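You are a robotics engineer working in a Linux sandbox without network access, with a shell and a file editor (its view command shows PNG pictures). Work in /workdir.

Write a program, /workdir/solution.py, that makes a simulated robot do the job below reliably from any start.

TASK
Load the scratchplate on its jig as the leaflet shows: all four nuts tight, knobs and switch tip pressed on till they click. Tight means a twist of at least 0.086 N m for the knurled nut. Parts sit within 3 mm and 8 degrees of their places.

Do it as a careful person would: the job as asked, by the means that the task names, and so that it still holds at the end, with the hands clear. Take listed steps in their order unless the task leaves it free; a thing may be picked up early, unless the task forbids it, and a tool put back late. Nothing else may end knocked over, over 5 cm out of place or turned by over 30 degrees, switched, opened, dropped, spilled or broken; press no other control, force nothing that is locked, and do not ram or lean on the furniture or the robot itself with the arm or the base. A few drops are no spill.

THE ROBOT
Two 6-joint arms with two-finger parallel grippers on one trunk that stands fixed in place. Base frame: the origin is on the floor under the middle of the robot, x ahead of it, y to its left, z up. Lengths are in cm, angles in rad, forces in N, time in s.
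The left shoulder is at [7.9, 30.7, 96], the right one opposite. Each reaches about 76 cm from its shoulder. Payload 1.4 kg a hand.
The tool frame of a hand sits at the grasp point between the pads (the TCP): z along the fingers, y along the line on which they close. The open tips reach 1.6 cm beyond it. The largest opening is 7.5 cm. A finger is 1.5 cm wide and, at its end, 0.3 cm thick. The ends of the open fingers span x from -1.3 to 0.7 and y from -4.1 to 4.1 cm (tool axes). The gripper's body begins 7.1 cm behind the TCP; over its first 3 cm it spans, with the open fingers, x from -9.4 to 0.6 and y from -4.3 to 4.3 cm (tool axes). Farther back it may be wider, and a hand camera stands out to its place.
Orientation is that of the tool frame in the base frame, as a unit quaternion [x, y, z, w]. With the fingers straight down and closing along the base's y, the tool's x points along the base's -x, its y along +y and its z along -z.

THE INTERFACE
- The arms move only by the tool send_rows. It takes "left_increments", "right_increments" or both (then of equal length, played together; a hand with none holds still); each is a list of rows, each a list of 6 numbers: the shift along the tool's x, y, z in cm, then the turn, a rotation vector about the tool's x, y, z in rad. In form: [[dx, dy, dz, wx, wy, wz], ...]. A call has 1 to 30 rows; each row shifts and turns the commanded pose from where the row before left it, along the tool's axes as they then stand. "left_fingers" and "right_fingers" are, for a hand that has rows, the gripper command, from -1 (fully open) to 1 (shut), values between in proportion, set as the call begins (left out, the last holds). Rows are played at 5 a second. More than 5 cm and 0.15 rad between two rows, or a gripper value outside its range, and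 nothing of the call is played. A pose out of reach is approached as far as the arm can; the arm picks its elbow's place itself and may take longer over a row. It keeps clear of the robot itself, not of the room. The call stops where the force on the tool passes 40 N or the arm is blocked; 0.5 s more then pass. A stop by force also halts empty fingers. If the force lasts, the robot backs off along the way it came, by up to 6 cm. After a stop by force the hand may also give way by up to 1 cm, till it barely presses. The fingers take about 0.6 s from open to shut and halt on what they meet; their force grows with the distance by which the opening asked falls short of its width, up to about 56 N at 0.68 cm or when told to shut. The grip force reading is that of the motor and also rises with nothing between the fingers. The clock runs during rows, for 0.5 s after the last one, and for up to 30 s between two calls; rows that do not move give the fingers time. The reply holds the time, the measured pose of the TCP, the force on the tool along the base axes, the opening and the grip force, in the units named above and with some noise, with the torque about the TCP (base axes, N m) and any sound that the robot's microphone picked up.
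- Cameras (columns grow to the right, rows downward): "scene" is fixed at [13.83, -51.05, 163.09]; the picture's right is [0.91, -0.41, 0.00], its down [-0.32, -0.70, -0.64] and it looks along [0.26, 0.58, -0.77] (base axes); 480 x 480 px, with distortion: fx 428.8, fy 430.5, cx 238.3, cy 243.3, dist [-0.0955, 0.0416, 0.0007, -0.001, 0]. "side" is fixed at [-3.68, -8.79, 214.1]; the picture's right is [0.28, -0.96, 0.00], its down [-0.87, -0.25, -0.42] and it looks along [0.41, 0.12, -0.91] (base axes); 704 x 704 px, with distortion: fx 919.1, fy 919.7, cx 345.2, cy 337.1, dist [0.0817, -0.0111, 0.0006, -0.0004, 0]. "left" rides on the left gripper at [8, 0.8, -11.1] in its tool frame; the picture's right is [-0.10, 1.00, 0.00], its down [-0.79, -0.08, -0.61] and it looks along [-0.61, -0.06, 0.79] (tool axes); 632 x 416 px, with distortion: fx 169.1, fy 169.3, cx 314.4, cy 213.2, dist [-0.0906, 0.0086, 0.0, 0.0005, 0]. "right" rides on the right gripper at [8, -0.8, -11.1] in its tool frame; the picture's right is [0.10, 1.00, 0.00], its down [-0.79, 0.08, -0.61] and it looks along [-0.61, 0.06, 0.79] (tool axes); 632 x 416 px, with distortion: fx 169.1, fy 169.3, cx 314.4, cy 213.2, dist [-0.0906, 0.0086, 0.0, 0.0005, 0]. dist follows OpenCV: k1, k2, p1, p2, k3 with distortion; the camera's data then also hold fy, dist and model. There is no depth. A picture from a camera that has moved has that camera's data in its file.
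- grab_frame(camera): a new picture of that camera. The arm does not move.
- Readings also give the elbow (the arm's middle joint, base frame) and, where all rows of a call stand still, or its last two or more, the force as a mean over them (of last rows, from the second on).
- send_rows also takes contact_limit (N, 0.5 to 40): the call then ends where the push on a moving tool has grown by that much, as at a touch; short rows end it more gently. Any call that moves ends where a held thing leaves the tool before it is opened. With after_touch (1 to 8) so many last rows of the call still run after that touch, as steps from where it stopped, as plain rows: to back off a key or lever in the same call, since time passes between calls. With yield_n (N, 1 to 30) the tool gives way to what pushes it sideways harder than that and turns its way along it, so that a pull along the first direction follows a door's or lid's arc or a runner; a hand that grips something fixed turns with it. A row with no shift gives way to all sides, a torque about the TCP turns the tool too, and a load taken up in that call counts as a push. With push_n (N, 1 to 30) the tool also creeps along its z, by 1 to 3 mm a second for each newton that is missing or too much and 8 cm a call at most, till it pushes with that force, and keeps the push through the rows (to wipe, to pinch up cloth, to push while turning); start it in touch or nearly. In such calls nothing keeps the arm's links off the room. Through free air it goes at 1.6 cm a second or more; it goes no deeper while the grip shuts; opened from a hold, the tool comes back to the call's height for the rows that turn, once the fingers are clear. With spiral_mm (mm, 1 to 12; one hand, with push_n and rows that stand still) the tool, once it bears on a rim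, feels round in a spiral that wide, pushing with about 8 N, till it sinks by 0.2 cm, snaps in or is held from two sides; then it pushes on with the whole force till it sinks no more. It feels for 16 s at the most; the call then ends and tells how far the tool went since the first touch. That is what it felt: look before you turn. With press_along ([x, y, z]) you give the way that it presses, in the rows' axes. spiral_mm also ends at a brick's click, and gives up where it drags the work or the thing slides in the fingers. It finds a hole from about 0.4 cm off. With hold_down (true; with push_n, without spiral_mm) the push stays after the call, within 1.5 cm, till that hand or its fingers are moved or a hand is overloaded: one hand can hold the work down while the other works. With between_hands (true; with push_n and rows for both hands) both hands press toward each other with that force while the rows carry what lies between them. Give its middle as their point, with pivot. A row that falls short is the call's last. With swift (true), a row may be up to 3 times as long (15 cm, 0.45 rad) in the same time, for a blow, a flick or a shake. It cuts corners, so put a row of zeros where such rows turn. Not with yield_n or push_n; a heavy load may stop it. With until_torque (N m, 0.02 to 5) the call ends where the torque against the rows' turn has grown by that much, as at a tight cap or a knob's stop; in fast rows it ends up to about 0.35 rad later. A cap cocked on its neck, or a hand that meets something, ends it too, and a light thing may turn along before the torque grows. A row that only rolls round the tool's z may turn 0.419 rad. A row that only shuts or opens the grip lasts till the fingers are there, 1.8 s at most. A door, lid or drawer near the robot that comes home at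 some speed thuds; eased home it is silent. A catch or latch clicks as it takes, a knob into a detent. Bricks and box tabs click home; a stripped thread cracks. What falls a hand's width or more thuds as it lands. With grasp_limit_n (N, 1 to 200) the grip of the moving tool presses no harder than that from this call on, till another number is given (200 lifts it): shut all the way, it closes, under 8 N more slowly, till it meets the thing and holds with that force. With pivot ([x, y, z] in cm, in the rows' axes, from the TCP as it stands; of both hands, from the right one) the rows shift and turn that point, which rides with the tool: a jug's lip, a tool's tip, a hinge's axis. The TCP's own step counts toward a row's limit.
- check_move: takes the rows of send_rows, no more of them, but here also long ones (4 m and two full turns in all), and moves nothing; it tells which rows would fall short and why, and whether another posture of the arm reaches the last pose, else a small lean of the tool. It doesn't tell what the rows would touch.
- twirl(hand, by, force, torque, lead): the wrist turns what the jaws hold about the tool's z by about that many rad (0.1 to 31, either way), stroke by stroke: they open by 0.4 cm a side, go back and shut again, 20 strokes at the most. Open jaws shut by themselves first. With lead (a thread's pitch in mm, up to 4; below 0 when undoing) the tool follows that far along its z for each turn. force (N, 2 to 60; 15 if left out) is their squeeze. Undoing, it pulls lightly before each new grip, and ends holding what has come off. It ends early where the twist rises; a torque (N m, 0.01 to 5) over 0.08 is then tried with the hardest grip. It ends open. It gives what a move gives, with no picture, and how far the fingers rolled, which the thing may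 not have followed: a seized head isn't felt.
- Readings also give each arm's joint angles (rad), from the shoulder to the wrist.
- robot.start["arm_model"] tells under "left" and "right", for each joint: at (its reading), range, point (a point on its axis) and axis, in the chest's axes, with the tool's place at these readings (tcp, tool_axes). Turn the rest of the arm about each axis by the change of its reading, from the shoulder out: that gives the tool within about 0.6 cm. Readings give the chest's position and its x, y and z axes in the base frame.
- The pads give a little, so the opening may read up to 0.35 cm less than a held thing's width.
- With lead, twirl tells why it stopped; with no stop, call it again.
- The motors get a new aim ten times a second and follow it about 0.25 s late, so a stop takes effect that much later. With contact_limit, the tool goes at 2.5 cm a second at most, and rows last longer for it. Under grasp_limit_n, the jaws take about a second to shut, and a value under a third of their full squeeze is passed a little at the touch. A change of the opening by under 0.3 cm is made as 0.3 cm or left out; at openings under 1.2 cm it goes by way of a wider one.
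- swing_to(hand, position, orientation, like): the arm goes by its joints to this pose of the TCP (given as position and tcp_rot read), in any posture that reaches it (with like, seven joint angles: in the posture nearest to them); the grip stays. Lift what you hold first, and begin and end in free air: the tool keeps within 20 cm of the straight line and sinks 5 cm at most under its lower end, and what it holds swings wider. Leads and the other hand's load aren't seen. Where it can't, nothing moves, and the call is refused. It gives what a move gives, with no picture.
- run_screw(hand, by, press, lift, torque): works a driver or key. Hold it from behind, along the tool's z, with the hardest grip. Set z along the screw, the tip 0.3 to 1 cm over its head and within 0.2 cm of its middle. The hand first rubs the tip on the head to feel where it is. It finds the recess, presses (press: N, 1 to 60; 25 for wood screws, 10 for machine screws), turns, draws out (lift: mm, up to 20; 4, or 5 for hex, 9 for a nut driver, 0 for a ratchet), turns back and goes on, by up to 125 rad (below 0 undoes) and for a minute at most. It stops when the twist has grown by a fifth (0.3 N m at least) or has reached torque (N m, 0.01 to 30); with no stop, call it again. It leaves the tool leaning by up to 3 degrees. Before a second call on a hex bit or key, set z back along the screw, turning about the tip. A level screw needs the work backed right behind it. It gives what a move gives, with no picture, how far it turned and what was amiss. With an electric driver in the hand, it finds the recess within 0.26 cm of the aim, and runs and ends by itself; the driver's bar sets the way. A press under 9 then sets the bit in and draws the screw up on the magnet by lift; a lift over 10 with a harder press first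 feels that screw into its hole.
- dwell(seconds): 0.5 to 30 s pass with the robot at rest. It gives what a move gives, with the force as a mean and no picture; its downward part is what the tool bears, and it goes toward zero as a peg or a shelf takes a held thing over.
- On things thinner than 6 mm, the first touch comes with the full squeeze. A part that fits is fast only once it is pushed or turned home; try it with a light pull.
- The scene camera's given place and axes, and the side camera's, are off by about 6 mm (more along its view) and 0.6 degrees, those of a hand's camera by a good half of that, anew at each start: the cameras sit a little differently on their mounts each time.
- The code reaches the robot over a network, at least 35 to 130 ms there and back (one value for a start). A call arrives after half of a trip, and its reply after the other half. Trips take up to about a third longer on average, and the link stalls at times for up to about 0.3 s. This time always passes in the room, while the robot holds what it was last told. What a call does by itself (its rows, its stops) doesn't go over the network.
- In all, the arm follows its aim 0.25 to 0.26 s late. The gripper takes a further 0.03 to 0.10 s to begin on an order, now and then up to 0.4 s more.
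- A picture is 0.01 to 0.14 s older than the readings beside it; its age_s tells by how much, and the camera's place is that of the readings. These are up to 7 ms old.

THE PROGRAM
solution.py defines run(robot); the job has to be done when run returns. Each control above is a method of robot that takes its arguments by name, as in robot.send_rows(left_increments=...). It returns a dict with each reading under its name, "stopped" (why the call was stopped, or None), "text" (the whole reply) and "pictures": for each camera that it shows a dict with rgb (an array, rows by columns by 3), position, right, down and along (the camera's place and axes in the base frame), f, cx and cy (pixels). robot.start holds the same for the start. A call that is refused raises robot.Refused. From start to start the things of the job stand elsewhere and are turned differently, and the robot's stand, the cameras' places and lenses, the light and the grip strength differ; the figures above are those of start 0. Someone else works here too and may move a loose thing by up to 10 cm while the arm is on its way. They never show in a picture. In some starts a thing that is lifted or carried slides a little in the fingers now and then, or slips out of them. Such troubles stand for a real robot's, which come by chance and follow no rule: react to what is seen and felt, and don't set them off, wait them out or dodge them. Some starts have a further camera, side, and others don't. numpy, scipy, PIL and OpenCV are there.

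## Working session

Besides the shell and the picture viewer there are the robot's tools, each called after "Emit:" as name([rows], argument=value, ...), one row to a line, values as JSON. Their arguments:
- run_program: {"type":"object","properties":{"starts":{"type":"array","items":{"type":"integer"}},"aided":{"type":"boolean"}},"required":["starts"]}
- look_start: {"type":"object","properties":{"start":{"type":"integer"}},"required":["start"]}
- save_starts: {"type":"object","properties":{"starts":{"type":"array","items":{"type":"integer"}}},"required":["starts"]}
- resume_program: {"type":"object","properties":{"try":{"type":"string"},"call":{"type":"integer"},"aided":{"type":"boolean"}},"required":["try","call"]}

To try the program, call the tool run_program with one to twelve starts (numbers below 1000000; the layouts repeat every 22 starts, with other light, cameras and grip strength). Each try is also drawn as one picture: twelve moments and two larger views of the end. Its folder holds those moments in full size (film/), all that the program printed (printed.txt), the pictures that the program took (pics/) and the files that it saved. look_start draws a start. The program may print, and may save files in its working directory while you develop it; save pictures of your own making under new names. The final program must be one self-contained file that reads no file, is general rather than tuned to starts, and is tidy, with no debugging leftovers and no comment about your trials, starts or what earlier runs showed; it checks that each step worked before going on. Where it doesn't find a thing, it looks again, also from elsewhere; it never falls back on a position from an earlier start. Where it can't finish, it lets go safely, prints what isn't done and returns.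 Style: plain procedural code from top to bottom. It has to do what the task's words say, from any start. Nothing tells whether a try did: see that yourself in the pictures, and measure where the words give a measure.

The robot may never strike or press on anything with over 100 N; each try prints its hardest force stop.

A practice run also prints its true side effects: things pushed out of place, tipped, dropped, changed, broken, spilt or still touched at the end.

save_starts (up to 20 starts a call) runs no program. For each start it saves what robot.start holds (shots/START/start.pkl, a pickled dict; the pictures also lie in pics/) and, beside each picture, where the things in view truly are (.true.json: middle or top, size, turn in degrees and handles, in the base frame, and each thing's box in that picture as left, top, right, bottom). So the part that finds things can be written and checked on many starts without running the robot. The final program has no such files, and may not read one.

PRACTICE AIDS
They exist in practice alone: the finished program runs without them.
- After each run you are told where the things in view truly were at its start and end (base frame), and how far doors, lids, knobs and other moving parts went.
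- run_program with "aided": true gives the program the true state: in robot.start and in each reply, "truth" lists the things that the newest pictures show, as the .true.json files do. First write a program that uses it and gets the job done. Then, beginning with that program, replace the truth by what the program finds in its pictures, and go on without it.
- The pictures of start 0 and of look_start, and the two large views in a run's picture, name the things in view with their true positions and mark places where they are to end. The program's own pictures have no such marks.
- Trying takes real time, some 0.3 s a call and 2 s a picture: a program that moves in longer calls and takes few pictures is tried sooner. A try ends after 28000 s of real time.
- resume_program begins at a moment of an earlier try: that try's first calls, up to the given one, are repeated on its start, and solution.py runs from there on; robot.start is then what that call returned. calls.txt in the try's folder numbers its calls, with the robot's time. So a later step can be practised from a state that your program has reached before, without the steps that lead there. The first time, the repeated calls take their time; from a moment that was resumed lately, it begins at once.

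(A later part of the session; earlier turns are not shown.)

View /workdir/v/a.png

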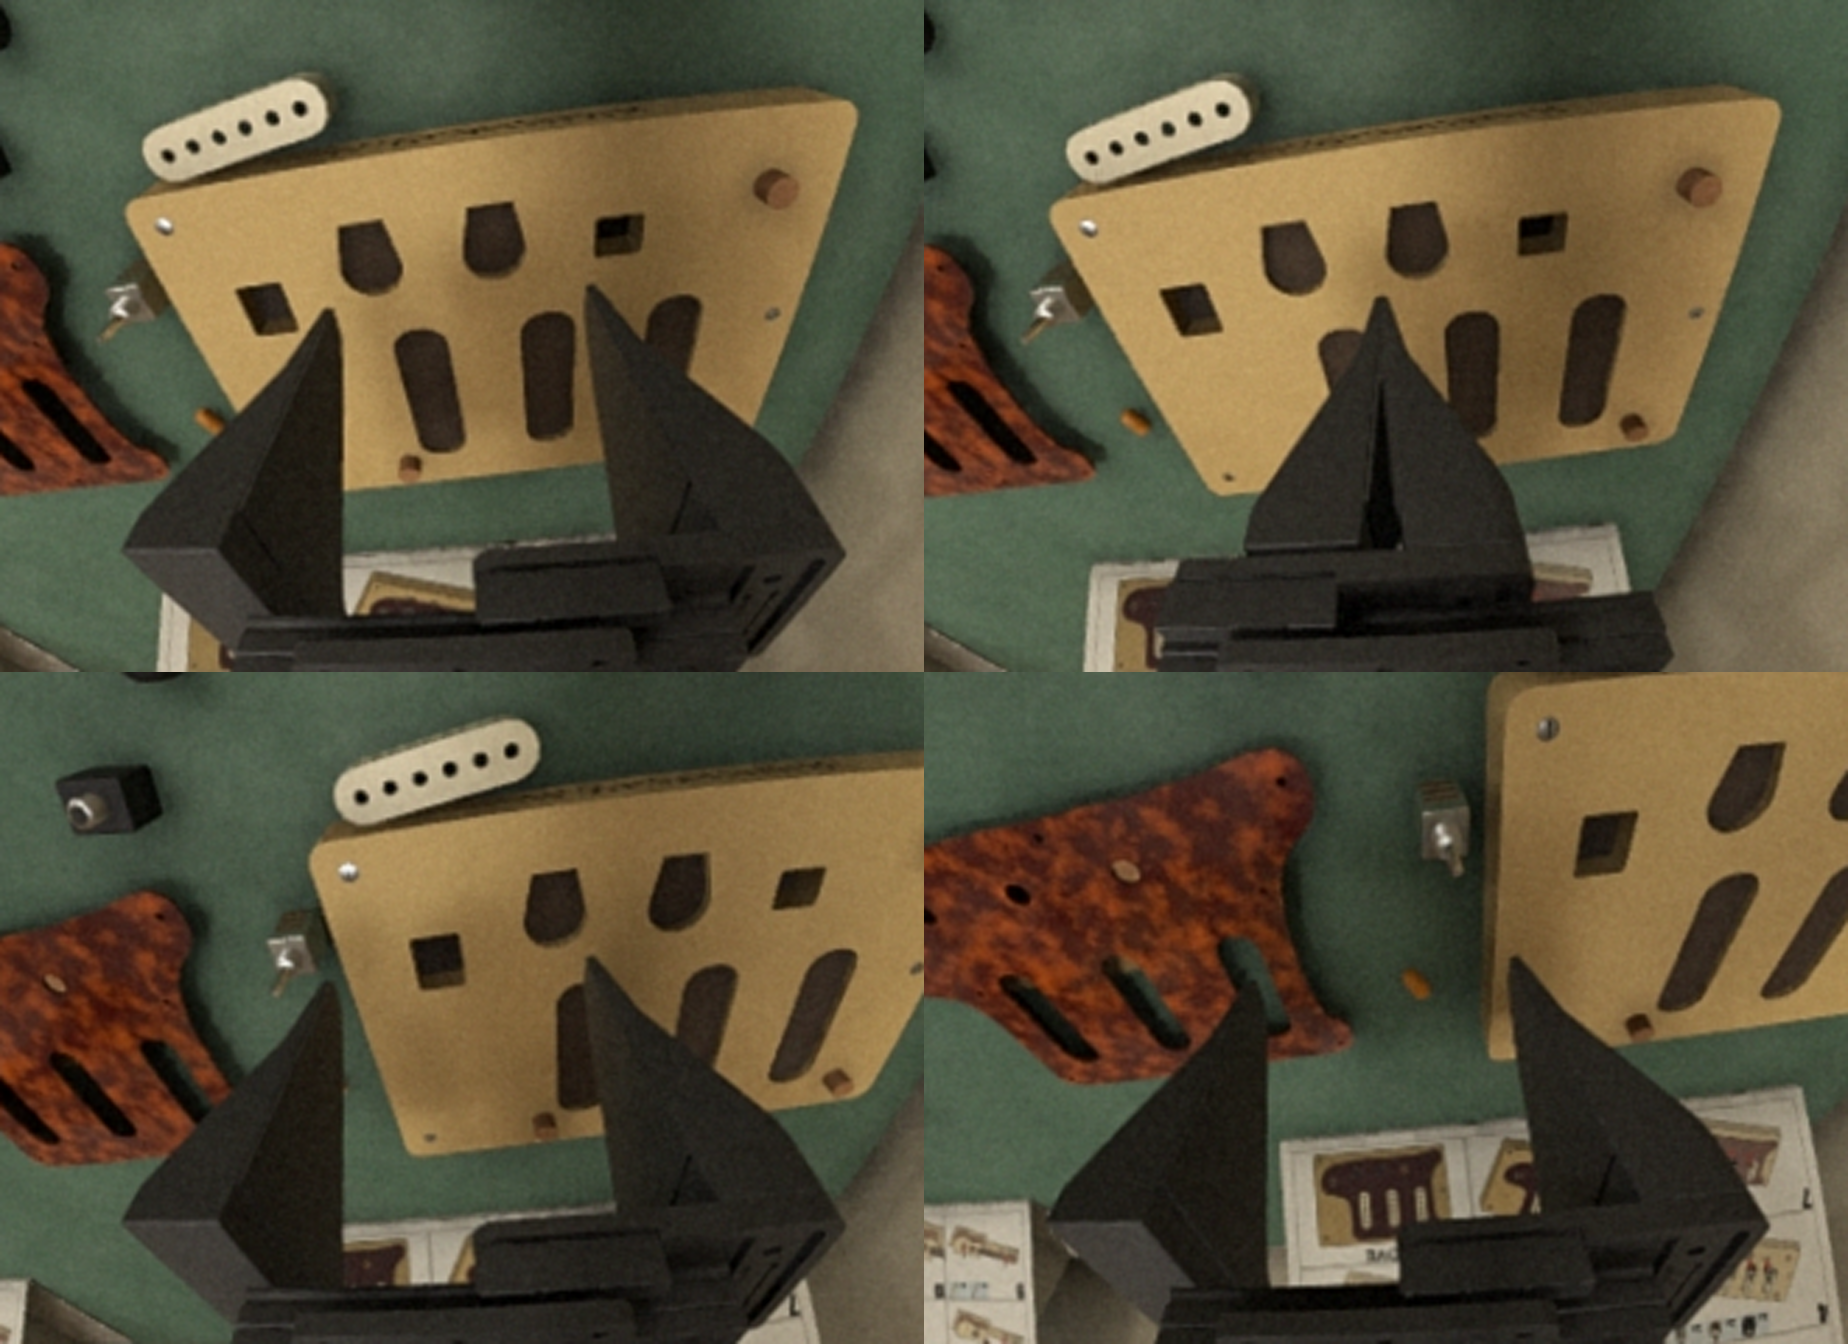

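```bash
mkdir -p /workdir/dev; cd /workdir; cat > dev/kin0.py <<'E'
import numpy as np, pickle, re
from scipy.spatial.transform import Rotation as Rot
st=pickle.load(open('shots/0/start.pkl','rb'))
def fk(m,q):
    R=np.eye(3);t=np.zeros(3)
    for a,p,q0,qi in zip(m['axis'],m['point'],m['at'],q):
        a=np.array(a);p=np.array(p)
        if not a.any(): continue
        Ri=Rot.from_rotvec(a/np.linalg.norm(a)*(qi-q0)).as_matrix()
        t=t+R@(p-Ri@p); R=R@Ri
    return R@np.array(m['tcp'])+t+[0,0,96], R@np.array(m['tool_axes']).T,R,t
txt=open('runs/003_start0/printed.txt').read()
P=re.findall(r'left_position: (\[.*\])',txt);Q=re.findall(r'left_joint angles: (\[.*\])',txt);O=re.findall(r'left_tcp_rot: (\[.*\])',txt)
for p,q,o in list(zip(P,Q,O))[1:8]:
    a,R,_,_=fk(st['arm_model']['left'],eval(q)); print(np.round(a-eval(p),3),np.round(Rot.from_matrix(R@Rot.from_quat(eval(o)).as_matrix().T).as_rotvec(),4))
for s in (0,5,18):
  st=pickle.load(open(f'shots/{s}/start.pkl','rb'))
  for h in('left','right'):
    m=st['arm_model'][h]
    q=[0,0,0,np.pi/2,np.pi/2,np.pi/2,0]
    R=np.eye(3);t=np.zeros(3);out=[]
    for a,p,q0,qi in zip(m['axis'],m['point'],m['at'],q):
        a=np.array(a);p=np.array(p)
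        if not a.any(): continue
        out.append((np.round(R@p+t,2).tolist(),np.round(R@a,3).tolist()))
        Ri=Rot.from_rotvec(a/np.linalg.norm(a)*(qi-q0)).as_matrix()
        t=t+R@(p-Ri@p); R=R@Ri
    if s==0 or h=='left': print(h,out,np.round(fk(m,q)[0],2),np.round(fk(m,q)[1],4).tolist())
E
python3 dev/kin0.py
```

```text
[ 0.011 -0.037 -0.001] [ 0.0004 -0.0007 -0.0011]
[ 0.047 -0.013  0.015] [ 0.0006 -0.0007 -0.0001]
[0.013 0.033 0.031] [ 0.0013 -0.0017  0.0009]
[0.026 0.015 0.037] [ 0.0018 -0.0033  0.0004]
[-0.016  0.011 -0.039] [ 0.001   0.0018 -0.0007]
[ 0.004 -0.02  -0.023] [-0.0004  0.0006  0.0014]
[ 0.001 -0.017  0.013] [0.0003 0.0003 0.0002]
left [([6.0, 30.0, -4.09], [0.0, 0.0, -1.0]), ([8.0, 30.0, 0.0], [-0.0, 1.0, 0.0]), ([8.0, 29.99, 26.4], [-0.0, 1.0, -0.0]), ([32.5, 30.0, 32.4], [-0.0, 1.0, -0.0]), ([36.45, 30.0, 25.0], [1.0, 0.0, 0.0]), ([32.5, 30.0, 21.47], [-0.0, -0.0, 1.0])] [ 28.1   30.   104.37] [[-1.0, 0.0001, 0.0002], [0.0001, 1.0, 0.0001], [-0.0001, 0.0001, -1.0]]
right [([6.0, -30.0, -4.09], [0.0, 0.0, 1.0]), ([8.0, -30.0, -0.0], [-0.0, 1.0, 0.0]), ([7.99, -29.99, 26.4], [-0.0, 1.0, 0.0]), ([32.5, -30.0, 32.4], [-0.0, 1.0, -0.0]), ([36.45, -30.0, 25.0], [-1.0, -0.0, -0.0]), ([32.5, -30.0, 21.47], [0.0, 0.0, -1.0])] [ 28.1  -30.   104.38] [[-1.0, -0.0, 0.0], [-0.0, 1.0, 0.0], [0.0, 0.0, -1.0]]
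left [([6.0, 30.0, -4.09], [0.0, 0.0, -1.0]), ([8.0, 29.99, 0.0], [-0.0, 1.0, 0.0]), ([8.0, 30.0, 26.4], [-0.0, 1.0, -0.0]), ([32.5, 30.0, 32.4], [-0.0, 1.0, 0.0]), ([36.45, 30.0, 25.0], [1.0, 0.0, -0.0]), ([32.5, 30.0, 21.47], [0.0, -0.0, 1.0])] [ 28.1   30.01 104.37] [[-1.0, -0.0001, -0.0001], [-0.0001, 1.0, 0.0001], [0.0001, 0.0001, -1.0]]
left [([6.0, 30.0, -4.09], [0.0, 0.0, -1.0]), ([8.0, 29.99, 0.0], [-0.0, 1.0, 0.0]), ([7.99, 30.0, 26.4], [-0.0, 1.0, -0.0]), ([32.5, 30.0, 32.41], [-0.0, 1.0, -0.0]), ([36.45, 30.0, 25.0], [1.0, 0.0, 0.0]), ([32.49, 30.0, 21.48], [-0.0, -0.0, 1.0])] [ 28.1   30.   104.37] [[-1.0, 0.0, 0.0002], [0.0, 1.0, 0.0], [-0.0002, 0.0, -1.0]]
```

```bash
cd /workdir; cat > dev/base.py <<'E'
import numpy as np, json, cv2, pickle, glob, os
from scipy.spatial.transform import Rotation as Rot
def loadpic(path):
    d=json.load(open(path+'.json')); d['rgb']=cv2.imread(path+'.png')[:,:,::-1].copy(); return d
def Kd(c): return np.array([[c['f'],0,c['cx']],[0,c['fy'],c['cy']],[0,0,1.]]),np.array(c['dist'],float)
def Rc(c): return np.array([c['right'],c['down'],c['along']]).T
def back(c,uv,z):
    K,d=Kd(c); n=cv2.undistortPoints(np.array(uv,float).reshape(-1,1,2),K,d).reshape(-1,2)
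    r=np.c_[n,np.ones(len(n))]@Rc(c).T; p=np.array(c['position'])
    return p+r*((z-p[2])/r[:,2:3])
def rz(a): c,s=np.cos(a),np.sin(a); return np.array([[c,-s,0],[s,c,0],[0,0,1.]])
def ry(a): c,s=np.cos(a),np.sin(a); return np.array([[c,0,s],[0,1.,0],[-s,0,c]])
def rx(a): c,s=np.cos(a),np.sin(a); return np.array([[1.,0,0],[0,c,-s],[0,s,c]])
D=np.diag([-1.,1,-1])
FORE=np.hypot(24.5,6);FA=np.arctan2(6,24.5)
def ik(side,p,R):
    # returns azimuth, shoulder, elbow, pitch, wyaw, roll
    w=p-4.4*R[:,0]-16.63*R[:,2]-np.array([6,30*side,96])
    az=np.arctan2(w[1],w[0]); Rl=rz(-az)@R; z=Rl[:,2]
    wy=np.arcsin(np.clip(z[1],-1,1)); pit=np.arctan2(z[0],-z[2])
    Rr=(ry(-pit)@rx(wy)).T@Rl@D; roll=np.arctan2(Rr[1,0],Rr[0,0])
    r=np.hypot(w[0],w[1])-2-7.4*np.sin(pit); h=w[2]+7.4*np.cos(pit)
    d=np.hypot(r,h); c=(26.4**2+FORE**2-d*d)/(2*26.4*FORE)
    if abs(c)>1: return None
    bend=np.pi-np.arccos(c)
    up=np.arctan2(h,r)+np.arctan2(FORE*np.sin(bend),26.4+FORE*np.cos(bend))
    q2=np.pi/2-up; q3=bend+FA; q4=q2+q3+pit
    return np.array([az,q2,q3,q4,wy,roll])
E
cat > dev/t1.py <<'E'
from dev.base import *
c=loadpic('shots/0/pics/000_side')
pts=[(358,167),(452,191),(546,216),(359,289),(440,314),(522,336),(612,336),(337,85),(604,152),(253,279),(305,48),(745,160),(650,445),(190,322)]
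print(np.round(back(c,[(60+(u+.5)/3-.5,210+(v+.5)/3-.5) for u,v in pts],76.5),1))
import re
txt=open('runs/003_start0/printed.txt').read()
P=re.findall(r'left_position: (\[.*\])',txt);Q=re.findall(r'left_joint angles: (\[.*\])',txt);O=re.findall(r'left_tcp_rot: (\[.*\])',txt)
for p,q,o in list(zip(P,Q,O))[1:9]:
    print(q,np.round(ik(1,np.array(eval(p)),Rot.from_quat(eval(o)).as_matrix()),3))
st=pickle.load(open('shots/0/start.pkl','rb'))
print(st['right_joint angles'],ik(-1,np.array(st['right_position']),Rot.from_quat(st['right_tcp_rot']).as_matrix()))
E
python3 -m dev.t1
```

```text
[[63.1 40.4 76.5]
 [63.2 34.7 76.5]
 [63.2 29.1 76.5]
 [55.8 37.5 76.5]
 [55.6 32.7 76.5]
 [55.6 27.9 76.5]
 [57.  23.1 76.5]
 [67.9 43.4 76.5]
 [68.  27.2 76.5]
 [54.8 43.4 76.5]
 [69.7 46.1 76.5]
 [69.8 19.3 76.5]
 [51.3 19.  76.5]
 [51.3 45.7 76.5]]Traceback (most recent call last):
  File "<frozen runpy>", line 203, in _run_module_as_main
  File "<frozen runpy>", line 88, in _run_code
  File "/workdir/dev/t1.py", line 9, in <module>
    print(q,np.round(ik(1,np.array(eval(p)),Rot.from_quat(eval(o)).as_matrix()),3))
            ~~~~~~~~^^^^^^^^^^^^^^^^^^^^^^^^^^^^^^^^^^^^^^^^^^^^^^^^^^^^^^^^^^^^^^
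    return _wrapfunc(a, 'round', decimals=decimals, out=out)
    return _wrapit(obj, method, *args, **kwds)
    result = getattr(arr, method)(*args, **kwds)
TypeError: unsupported operand type(s) for *: 'NoneType' and 'float'
```

```bash
cd /workdir; sed -i 's/q4=q2+q3+pit/q4=np.pi-q2-q3-pit/' dev/base.py; sed -i 's/print(q,np.round(ik(1,np.array(eval(p)),Rot.from_quat(eval(o)).as_matrix()),3))/np.set_printoptions(precision=3,suppress=True);print(q,ik(1,np.array(eval(p)),Rot.from_quat(eval(o)).as_matrix()))/' dev/t1.py; python3 -m dev.t1 | tail -9
cat > dev/t2.py <<'E'
from dev.base import *
np.set_printoptions(precision=2,suppress=True,linewidth=150)
def ok(q,m=0.0): return q is not None and q[2]>0.24+m and abs(q[3])<1.53 and abs(q[4])<1.5 and abs(q[5])<2.05
for name,p in [('sw far',(60.8,27.5)),('jack far',(62,13.1)),('pot far',(60.6,17.9)),('slot far',(68.2,19.1)),('jack0',(57,23.1)),('jack mid',(57,13.1)),('jack 60.8',(62,18))]:
  for z in (78.5,):
    print(name,p,z)
    for yaw in range(-150,151,30):
        res=None
        for t in range(0,70):
            az=np.arctan2(p[1]-30,p[0]-6)
            R=rz(az)@ry(-np.radians(t))@rz(np.radians(yaw))@D
            q=ik(1,np.array([*p,z]),R)
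            if ok(q,0.25): res=t;break
        print(f'{yaw}:{res}',end='  ')
    print()
E
python3 -m dev.t2
```

```text
[-0.031, 1.347, 0.0, 0.272, 1.518, 1.571, -0.028] None
[-0.031, 1.332, 0.0, 0.3, 1.501, 1.571, -0.033] [ 0.031  1.317  0.331  1.486 -0.    -0.033]
[0.103, 1.354, 0.0, 0.26, 1.518, 1.571, 0.098] None
[0.021, 1.223, 0.0, 0.216, 1.477, 1.573, 0.019] None
[0.024, 1.246, 0.0, 0.185, 1.47, 1.573, 0.021] [-0.024  1.184  0.311  1.405  0.002  0.022]
[0.052, 1.25, 0.0, 0.164, 1.534, 1.576, 0.047] [-0.052  1.171  0.324  1.452  0.005  0.045]
[0.276, 1.363, 0.0, 0.208, 1.386, 1.616, 0.264] [-0.276  1.318  0.299  1.339  0.045  0.263]
[0.23, 1.449, 0.0, 0.023, 1.541, 1.614, 0.223] [-0.23   1.238  0.453  1.321  0.044  0.225]
[-0.18, 0.119, 0.0, 1.751, 1.271, 1.578, -0.175] [-0.181  0.117  1.751  1.27  -0.006  0.177]
sw far (60.8, 27.5) 78.5
-150:None  -120:0  -90:6  -60:11  -30:15  0:16  30:15  60:11  90:6  120:0  150:None  
jack far (62, 13.1) 78.5
-150:None  -120:9  -90:14  -60:20  -30:23  0:24  30:23  60:20  90:14  120:9  150:None  
pot far (60.6, 17.9) 78.5
-150:None  -120:3  -90:8  -60:13  -30:17  0:18  30:17  60:13  90:8  120:3  150:None  
slot far (68.2, 19.1) 78.5
-150:None  -120:20  -90:26  -60:31  -30:34  0:35  30:34  60:31  90:26  120:20  150:None  
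jack0 (57, 23.1) 78.5
-150:None  -120:0  -90:0  -60:3  -30:7  0:8  30:7  60:3  90:0  120:0  150:None  
jack mid (57, 13.1) 78.5
-150:None  -120:0  -90:3  -60:8  -30:12  0:13  30:12  60:8  90:3  120:0  150:None  
jack 60.8 (62, 18) 78.5
-150:None  -120:6  -90:12  -60:17  -30:20  0:21  30:20  60:17  90:12  120:6  150:None  
```

```bash
cd /workdir; cat > dev/t1.py <<'E'
from dev.base import *
c=loadpic('shots/0/pics/000_side')
# rectified top views
def rect(c,x0,x1,y0,y1,z,s):
    xs=np.arange(x1,x0,-1/s);ys=np.arange(y1,y0,-1/s)
    X,Y=np.meshgrid(xs,ys,indexing='ij');P=np.stack([X,Y,np.full_like(X,z)],-1).reshape(-1,3)
    Q=(P-c['position'])@Rc(c);K,d=Kd(c)
    x=Q[:,0]/Q[:,2];y=Q[:,1]/Q[:,2];r=x*x+y*y;k=1+d[0]*r+d[1]*r*r
    u=(x*k+2*d[2]*x*y+d[3]*(r+2*x*x))*K[0,0]+K[0,2];v=(y*k+d[2]*(r+2*y*y)+2*d[3]*x*y)*K[1,1]+K[1,2]
    return cv2.remap(c['rgb'],u.reshape(X.shape).astype('f4'),v.reshape(X.shape).astype('f4'),cv2.INTER_CUBIC)
out=[]
for s,dx,dy in((0,0,0),(11,5,-10),(13,5,-10),(16,-5,-5)):
    c=loadpic(f'shots/{s}/pics/000_side')
    im=rect(c,30+dx,85+dx,-20+dy,60+dy,75.3,11)
    for x in range(30,86,10):
        cv2.putText(im,str(x+dx),(0,int((85-x)*11)),0,.5,(255,255,0),1);cv2.line(im,(0,int((85-x)*11)),(30,int((85-x)*11)),(255,255,0))
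    for y in range(-20,61,10):
        cv2.putText(im,str(y+dy),(int((60-y)*11),20),0,.5,(255,255,0),1);cv2.line(im,(int((60-y)*11),0),(int((60-y)*11),30),(255,255,0))
    out.append(im)
cv2.imwrite('v/a.png',np.vstack([np.hstack(out[:2]),np.hstack(out[2:])])[:,:,::-1])
E
python3 -m dev.t1
```

```text
(no output)
```

View /workdir/v/a.png

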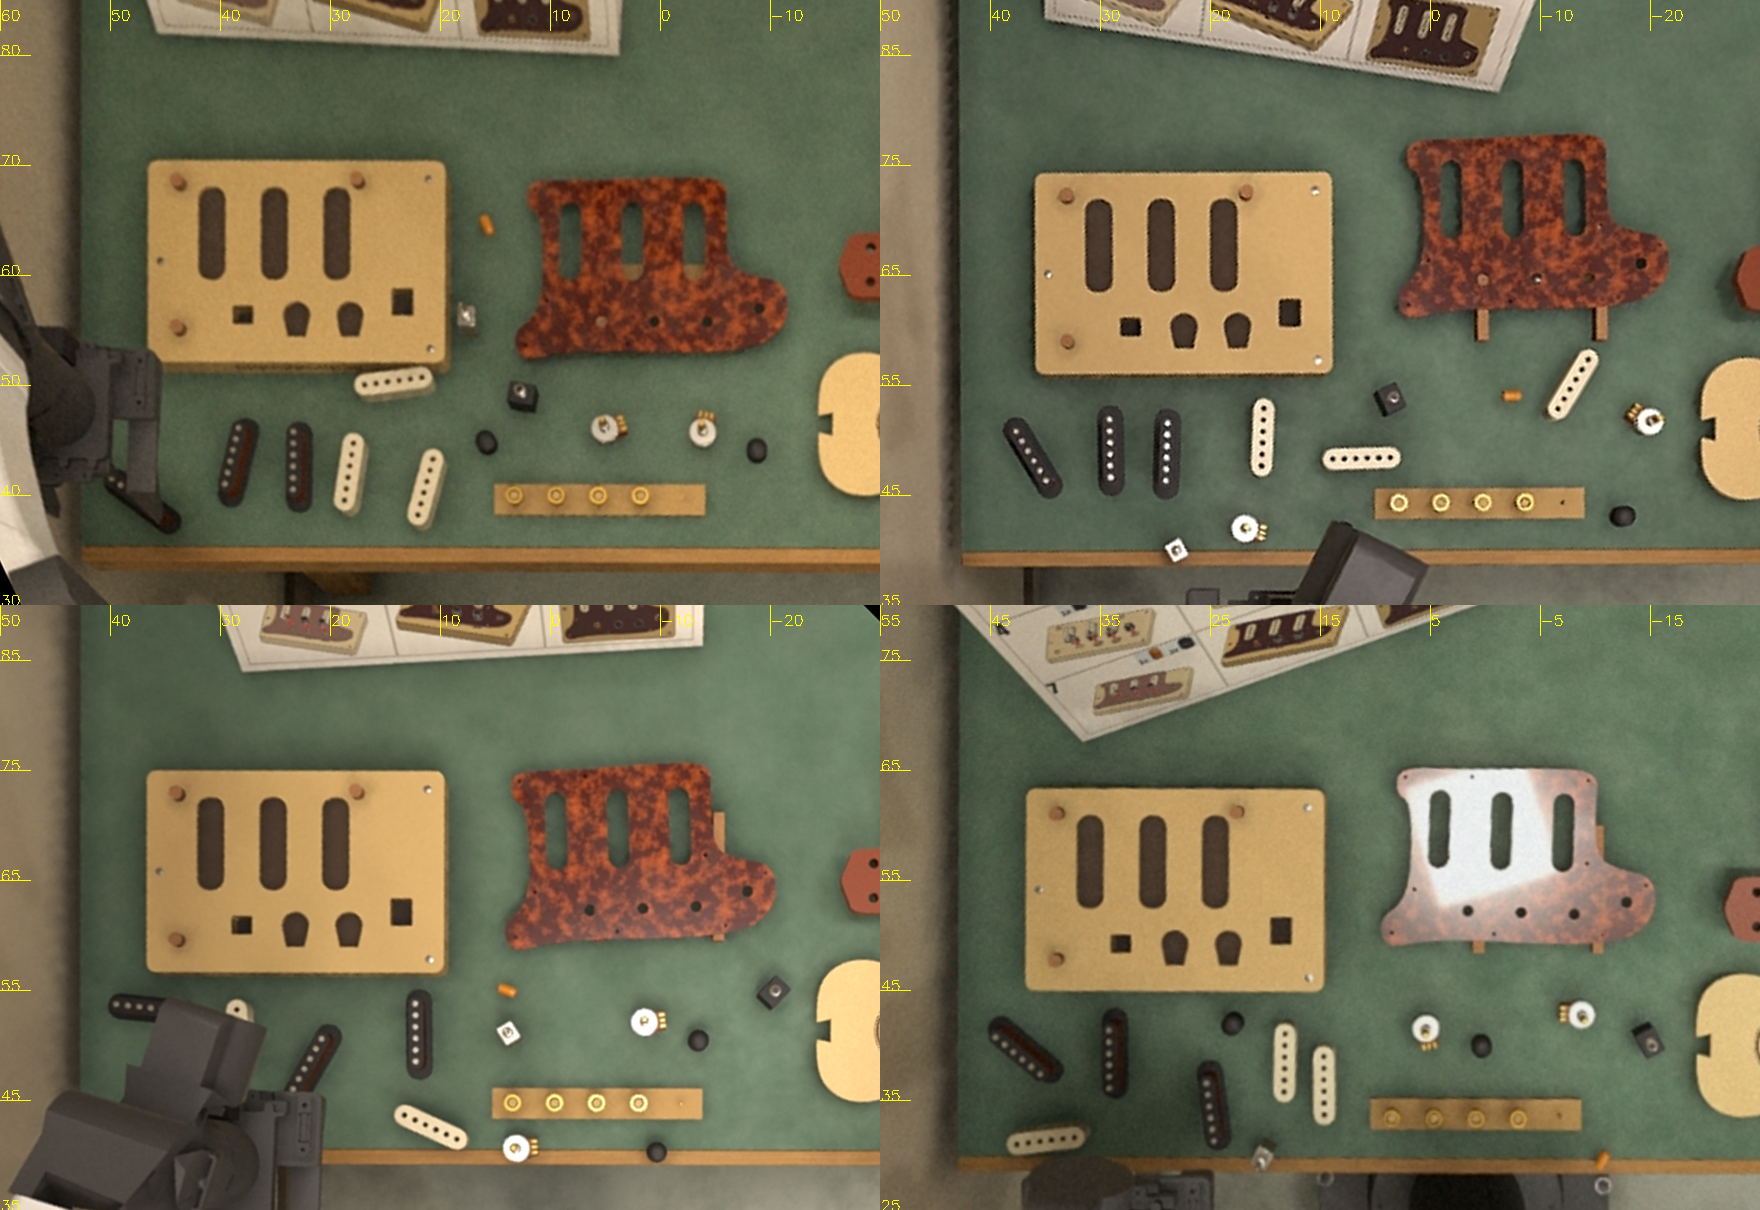

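```bash
cd /workdir; cat > dev/lib0.py <<'E'
import numpy as np, pickle, time, cv2
from scipy.spatial.transform import Rotation as Rot
np.set_printoptions(precision=3,suppress=True,linewidth=170)
rad=np.radians
def rz(a): c,s=np.cos(a),np.sin(a); return np.array([[c,-s,0],[s,c,0],[0,0,1.]])
def ry(a): c,s=np.cos(a),np.sin(a); return np.array([[c,0,s],[0,1.,0],[-s,0,c]])
def rx(a): c,s=np.cos(a),np.sin(a); return np.array([[1.,0,0],[0,c,-s],[0,s,c]])
D=np.diag([-1.,1,-1])
FORE=np.hypot(24.5,6);FA=np.arctan2(6,24.5)
SIDE={'left':1,'right':-1}
def ik(h,p,R):
    w=p-4.4*R[:,0]-16.63*R[:,2]-np.array([6,30*SIDE[h],96])
    az=np.arctan2(w[1],w[0]); Rl=rz(-az)@R; z=Rl[:,2]
    wy=np.arcsin(np.clip(z[1],-1,1)); pit=np.arctan2(z[0],-z[2])
    Rr=(ry(-pit)@rx(wy)).T@Rl@D; roll=np.arctan2(Rr[1,0],Rr[0,0])
    r=np.hypot(w[0],w[1])-2-7.4*np.sin(pit); hh=w[2]+7.4*np.cos(pit)
    d=np.hypot(r,hh); c=(26.4**2+FORE**2-d*d)/(2*26.4*FORE)
    if abs(c)>1: return None
    bend=np.pi-np.arccos(c)
    up=np.arctan2(hh,r)+np.arctan2(FORE*np.sin(bend),26.4+FORE*np.cos(bend))
    q2=np.pi/2-up; q3=bend+FA; q4=np.pi-q2-q3-pit
    return np.array([az,q2,q3,q4,wy,roll])
def ok(h,p,R):
    q=ik(h,p,R)
    return q is not None and 0.55<q[2]<2.9 and abs(q[3])<1.5 and abs(q[4])<1.45 and abs(q[5])<2.0 and q[1]>-0.6
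def ori(psi,th,b=0): return rz(psi)@ry(-th)@rx(b)@D
def ang(R):
    a=Rot.from_matrix(R@D).as_euler('ZYX'); return np.array([a[0],-a[1],a[2]])
S={'log':[],'n':0}
def init(robot):
    S['robot']=robot; st=robot.start; S['last']=st
    S['cmd']={h:meas(h) for h in SIDE}
def meas(h):
    r=S['last']; return np.array(r[h+'_position']),Rot.from_quat(r[h+'_tcp_rot']).as_matrix()
def play(h,poses,**kw):
    for i in range(0,len(poses),30):
        p0,R0=S['cmd'][h]; rows=[]
        for p,R in poses[i:i+30]:
            rows.append([float(x) for x in (*(R0.T@(p-p0)),*Rot.from_matrix(R0.T@R).as_rotvec())]); p0,R0=p,R
        r=S['robot'].send_rows(**{h+'_increments':rows},**kw)
        S['last']=r; S['cmd'][h]=(p0,R0)
        S['log'].append(('move',h,p0,R0,{k:v for k,v in r.items() if k not in('pictures','truth')}))
        if r['stopped'] or 'reach' in r['text']:
            print('!!',r['stopped'],[l for l in r['text'].split('\n') if 'reach' in l or 'stop' in l])
            S['cmd'][h]=meas(h); break
    return r
def move(h,p,R,step=3.0,rest=0,**kw):
    p=np.array(p,float);p0,R0=S['cmd'][h]; a0,a1=ang(R0),ang(R)
    n=int(max(1,np.ceil(np.linalg.norm(p-p0)/step),np.ceil(np.linalg.norm(a1-a0)/0.13)))
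    poses=[(p0+(p-p0)*t,ori(*(a0+(a1-a0)*t))) for t in np.arange(1,n+1)/n]
    return play(h,poses+[poses[-1]]*rest,**kw)
def pic(h):
    r=S['robot'].grab_frame(camera=h); c=r['pictures'][h]
    S['log'].append(('pic',h,dict(c),{k:v for k,v in S['last'].items() if k not in('pictures','truth')},r.get('truth')))
    return c
def err(h):
    p,R=meas(h);pc,Rc=S['cmd'][h]
    return np.r_[p-pc,np.degrees(Rot.from_matrix(R@Rc.T).as_rotvec())]
def save(): pickle.dump(S['log'],open('log.pkl','wb'))
E
cat > dev/e1.py <<'E'
def run(robot):
    init(robot); t0=time.time()
    T=robot.start['truth']
    n=max([t['centre'] for t in T if 'nut' in t['name']],key=lambda c:c[1])
    O=np.array([n[0]-39.1,n[1]-13.6,0]); h='left'
    rng=np.random.default_rng(int(n[0]*10))
    move(h,[40,25,90],ori(0,0.2))
    k=0
    while k<26:
        p=O+[rng.uniform(42,66),rng.uniform(14,40),rng.uniform(82,92)]
        psi=rad(rng.uniform(-45,45));th=rad(rng.uniform(-5,45))
        R=ori(psi,th)
        camp=p+R@[8,0.8,-11.1]
        p0,R0=S['cmd'][h]
        if camp[1]>O[1]+44 or camp[2]<83 or (p+R@[0,0,-24])[1]>O[1]+40: continue
        if not all(ok(h,p0+(p-p0)*t,ori(*(ang(R0)+(ang(R)-ang(R0))*t))) for t in np.linspace(0.1,1,8)): continue
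        move(h,p,R,rest=1,left_fingers=float([-1,-0.5,0,0.5,0.9][k%5])); pic(h); k+=1
        print('pose',p,ang(R),err(h),S['last']['left_ft_force'],S['last']['left_gripper_width'])
    move(h,O+[50,30,86],ori(0,0.5),left_fingers=1.0)
    p=O+[55,30,82.];R=ori(0,0.5)
    move(h,p,R); print('at',err(h))
    move(h,p,R,rest=5); print('rest',err(h))
    for ax in range(3):
        for d in (0.05,0.05,0.05,0.05,-0.05,-0.05,-0.05,-0.05,-0.05,-0.05):
            p=p.copy();p[ax]+=d; move(h,p,R); print(ax,d,meas(h)[0]-O,err(h),S['last']['left_ft_force'])
    pic(h)
    p=O+[59,22,80.];move(h,p,R);pic(h)
    for z in (79,78.5,78,77.5,77,76.5,76,75.5,75,74.5):
        p[2]=z; r=move(h,p,R,rest=2); print('press',z,meas(h)[0]-O,err(h),r['left_ft_force'],r['left_wrist_torque'],np.array(r['left_joint angles'])[[0,1,3,4,5,6]],ik(h,p,R))
        if z in(78,76.5): pic(h)
        if abs(r['left_ft_force'][2])>28: break
    pic(h)
    move(h,O+[55,22,84],R);print(err(h))
    save(); print('real',time.time()-t0,S['last']['time_s'])
E
cat dev/lib0.py dev/e1.py > solution.py
```

```text
(no output)
```

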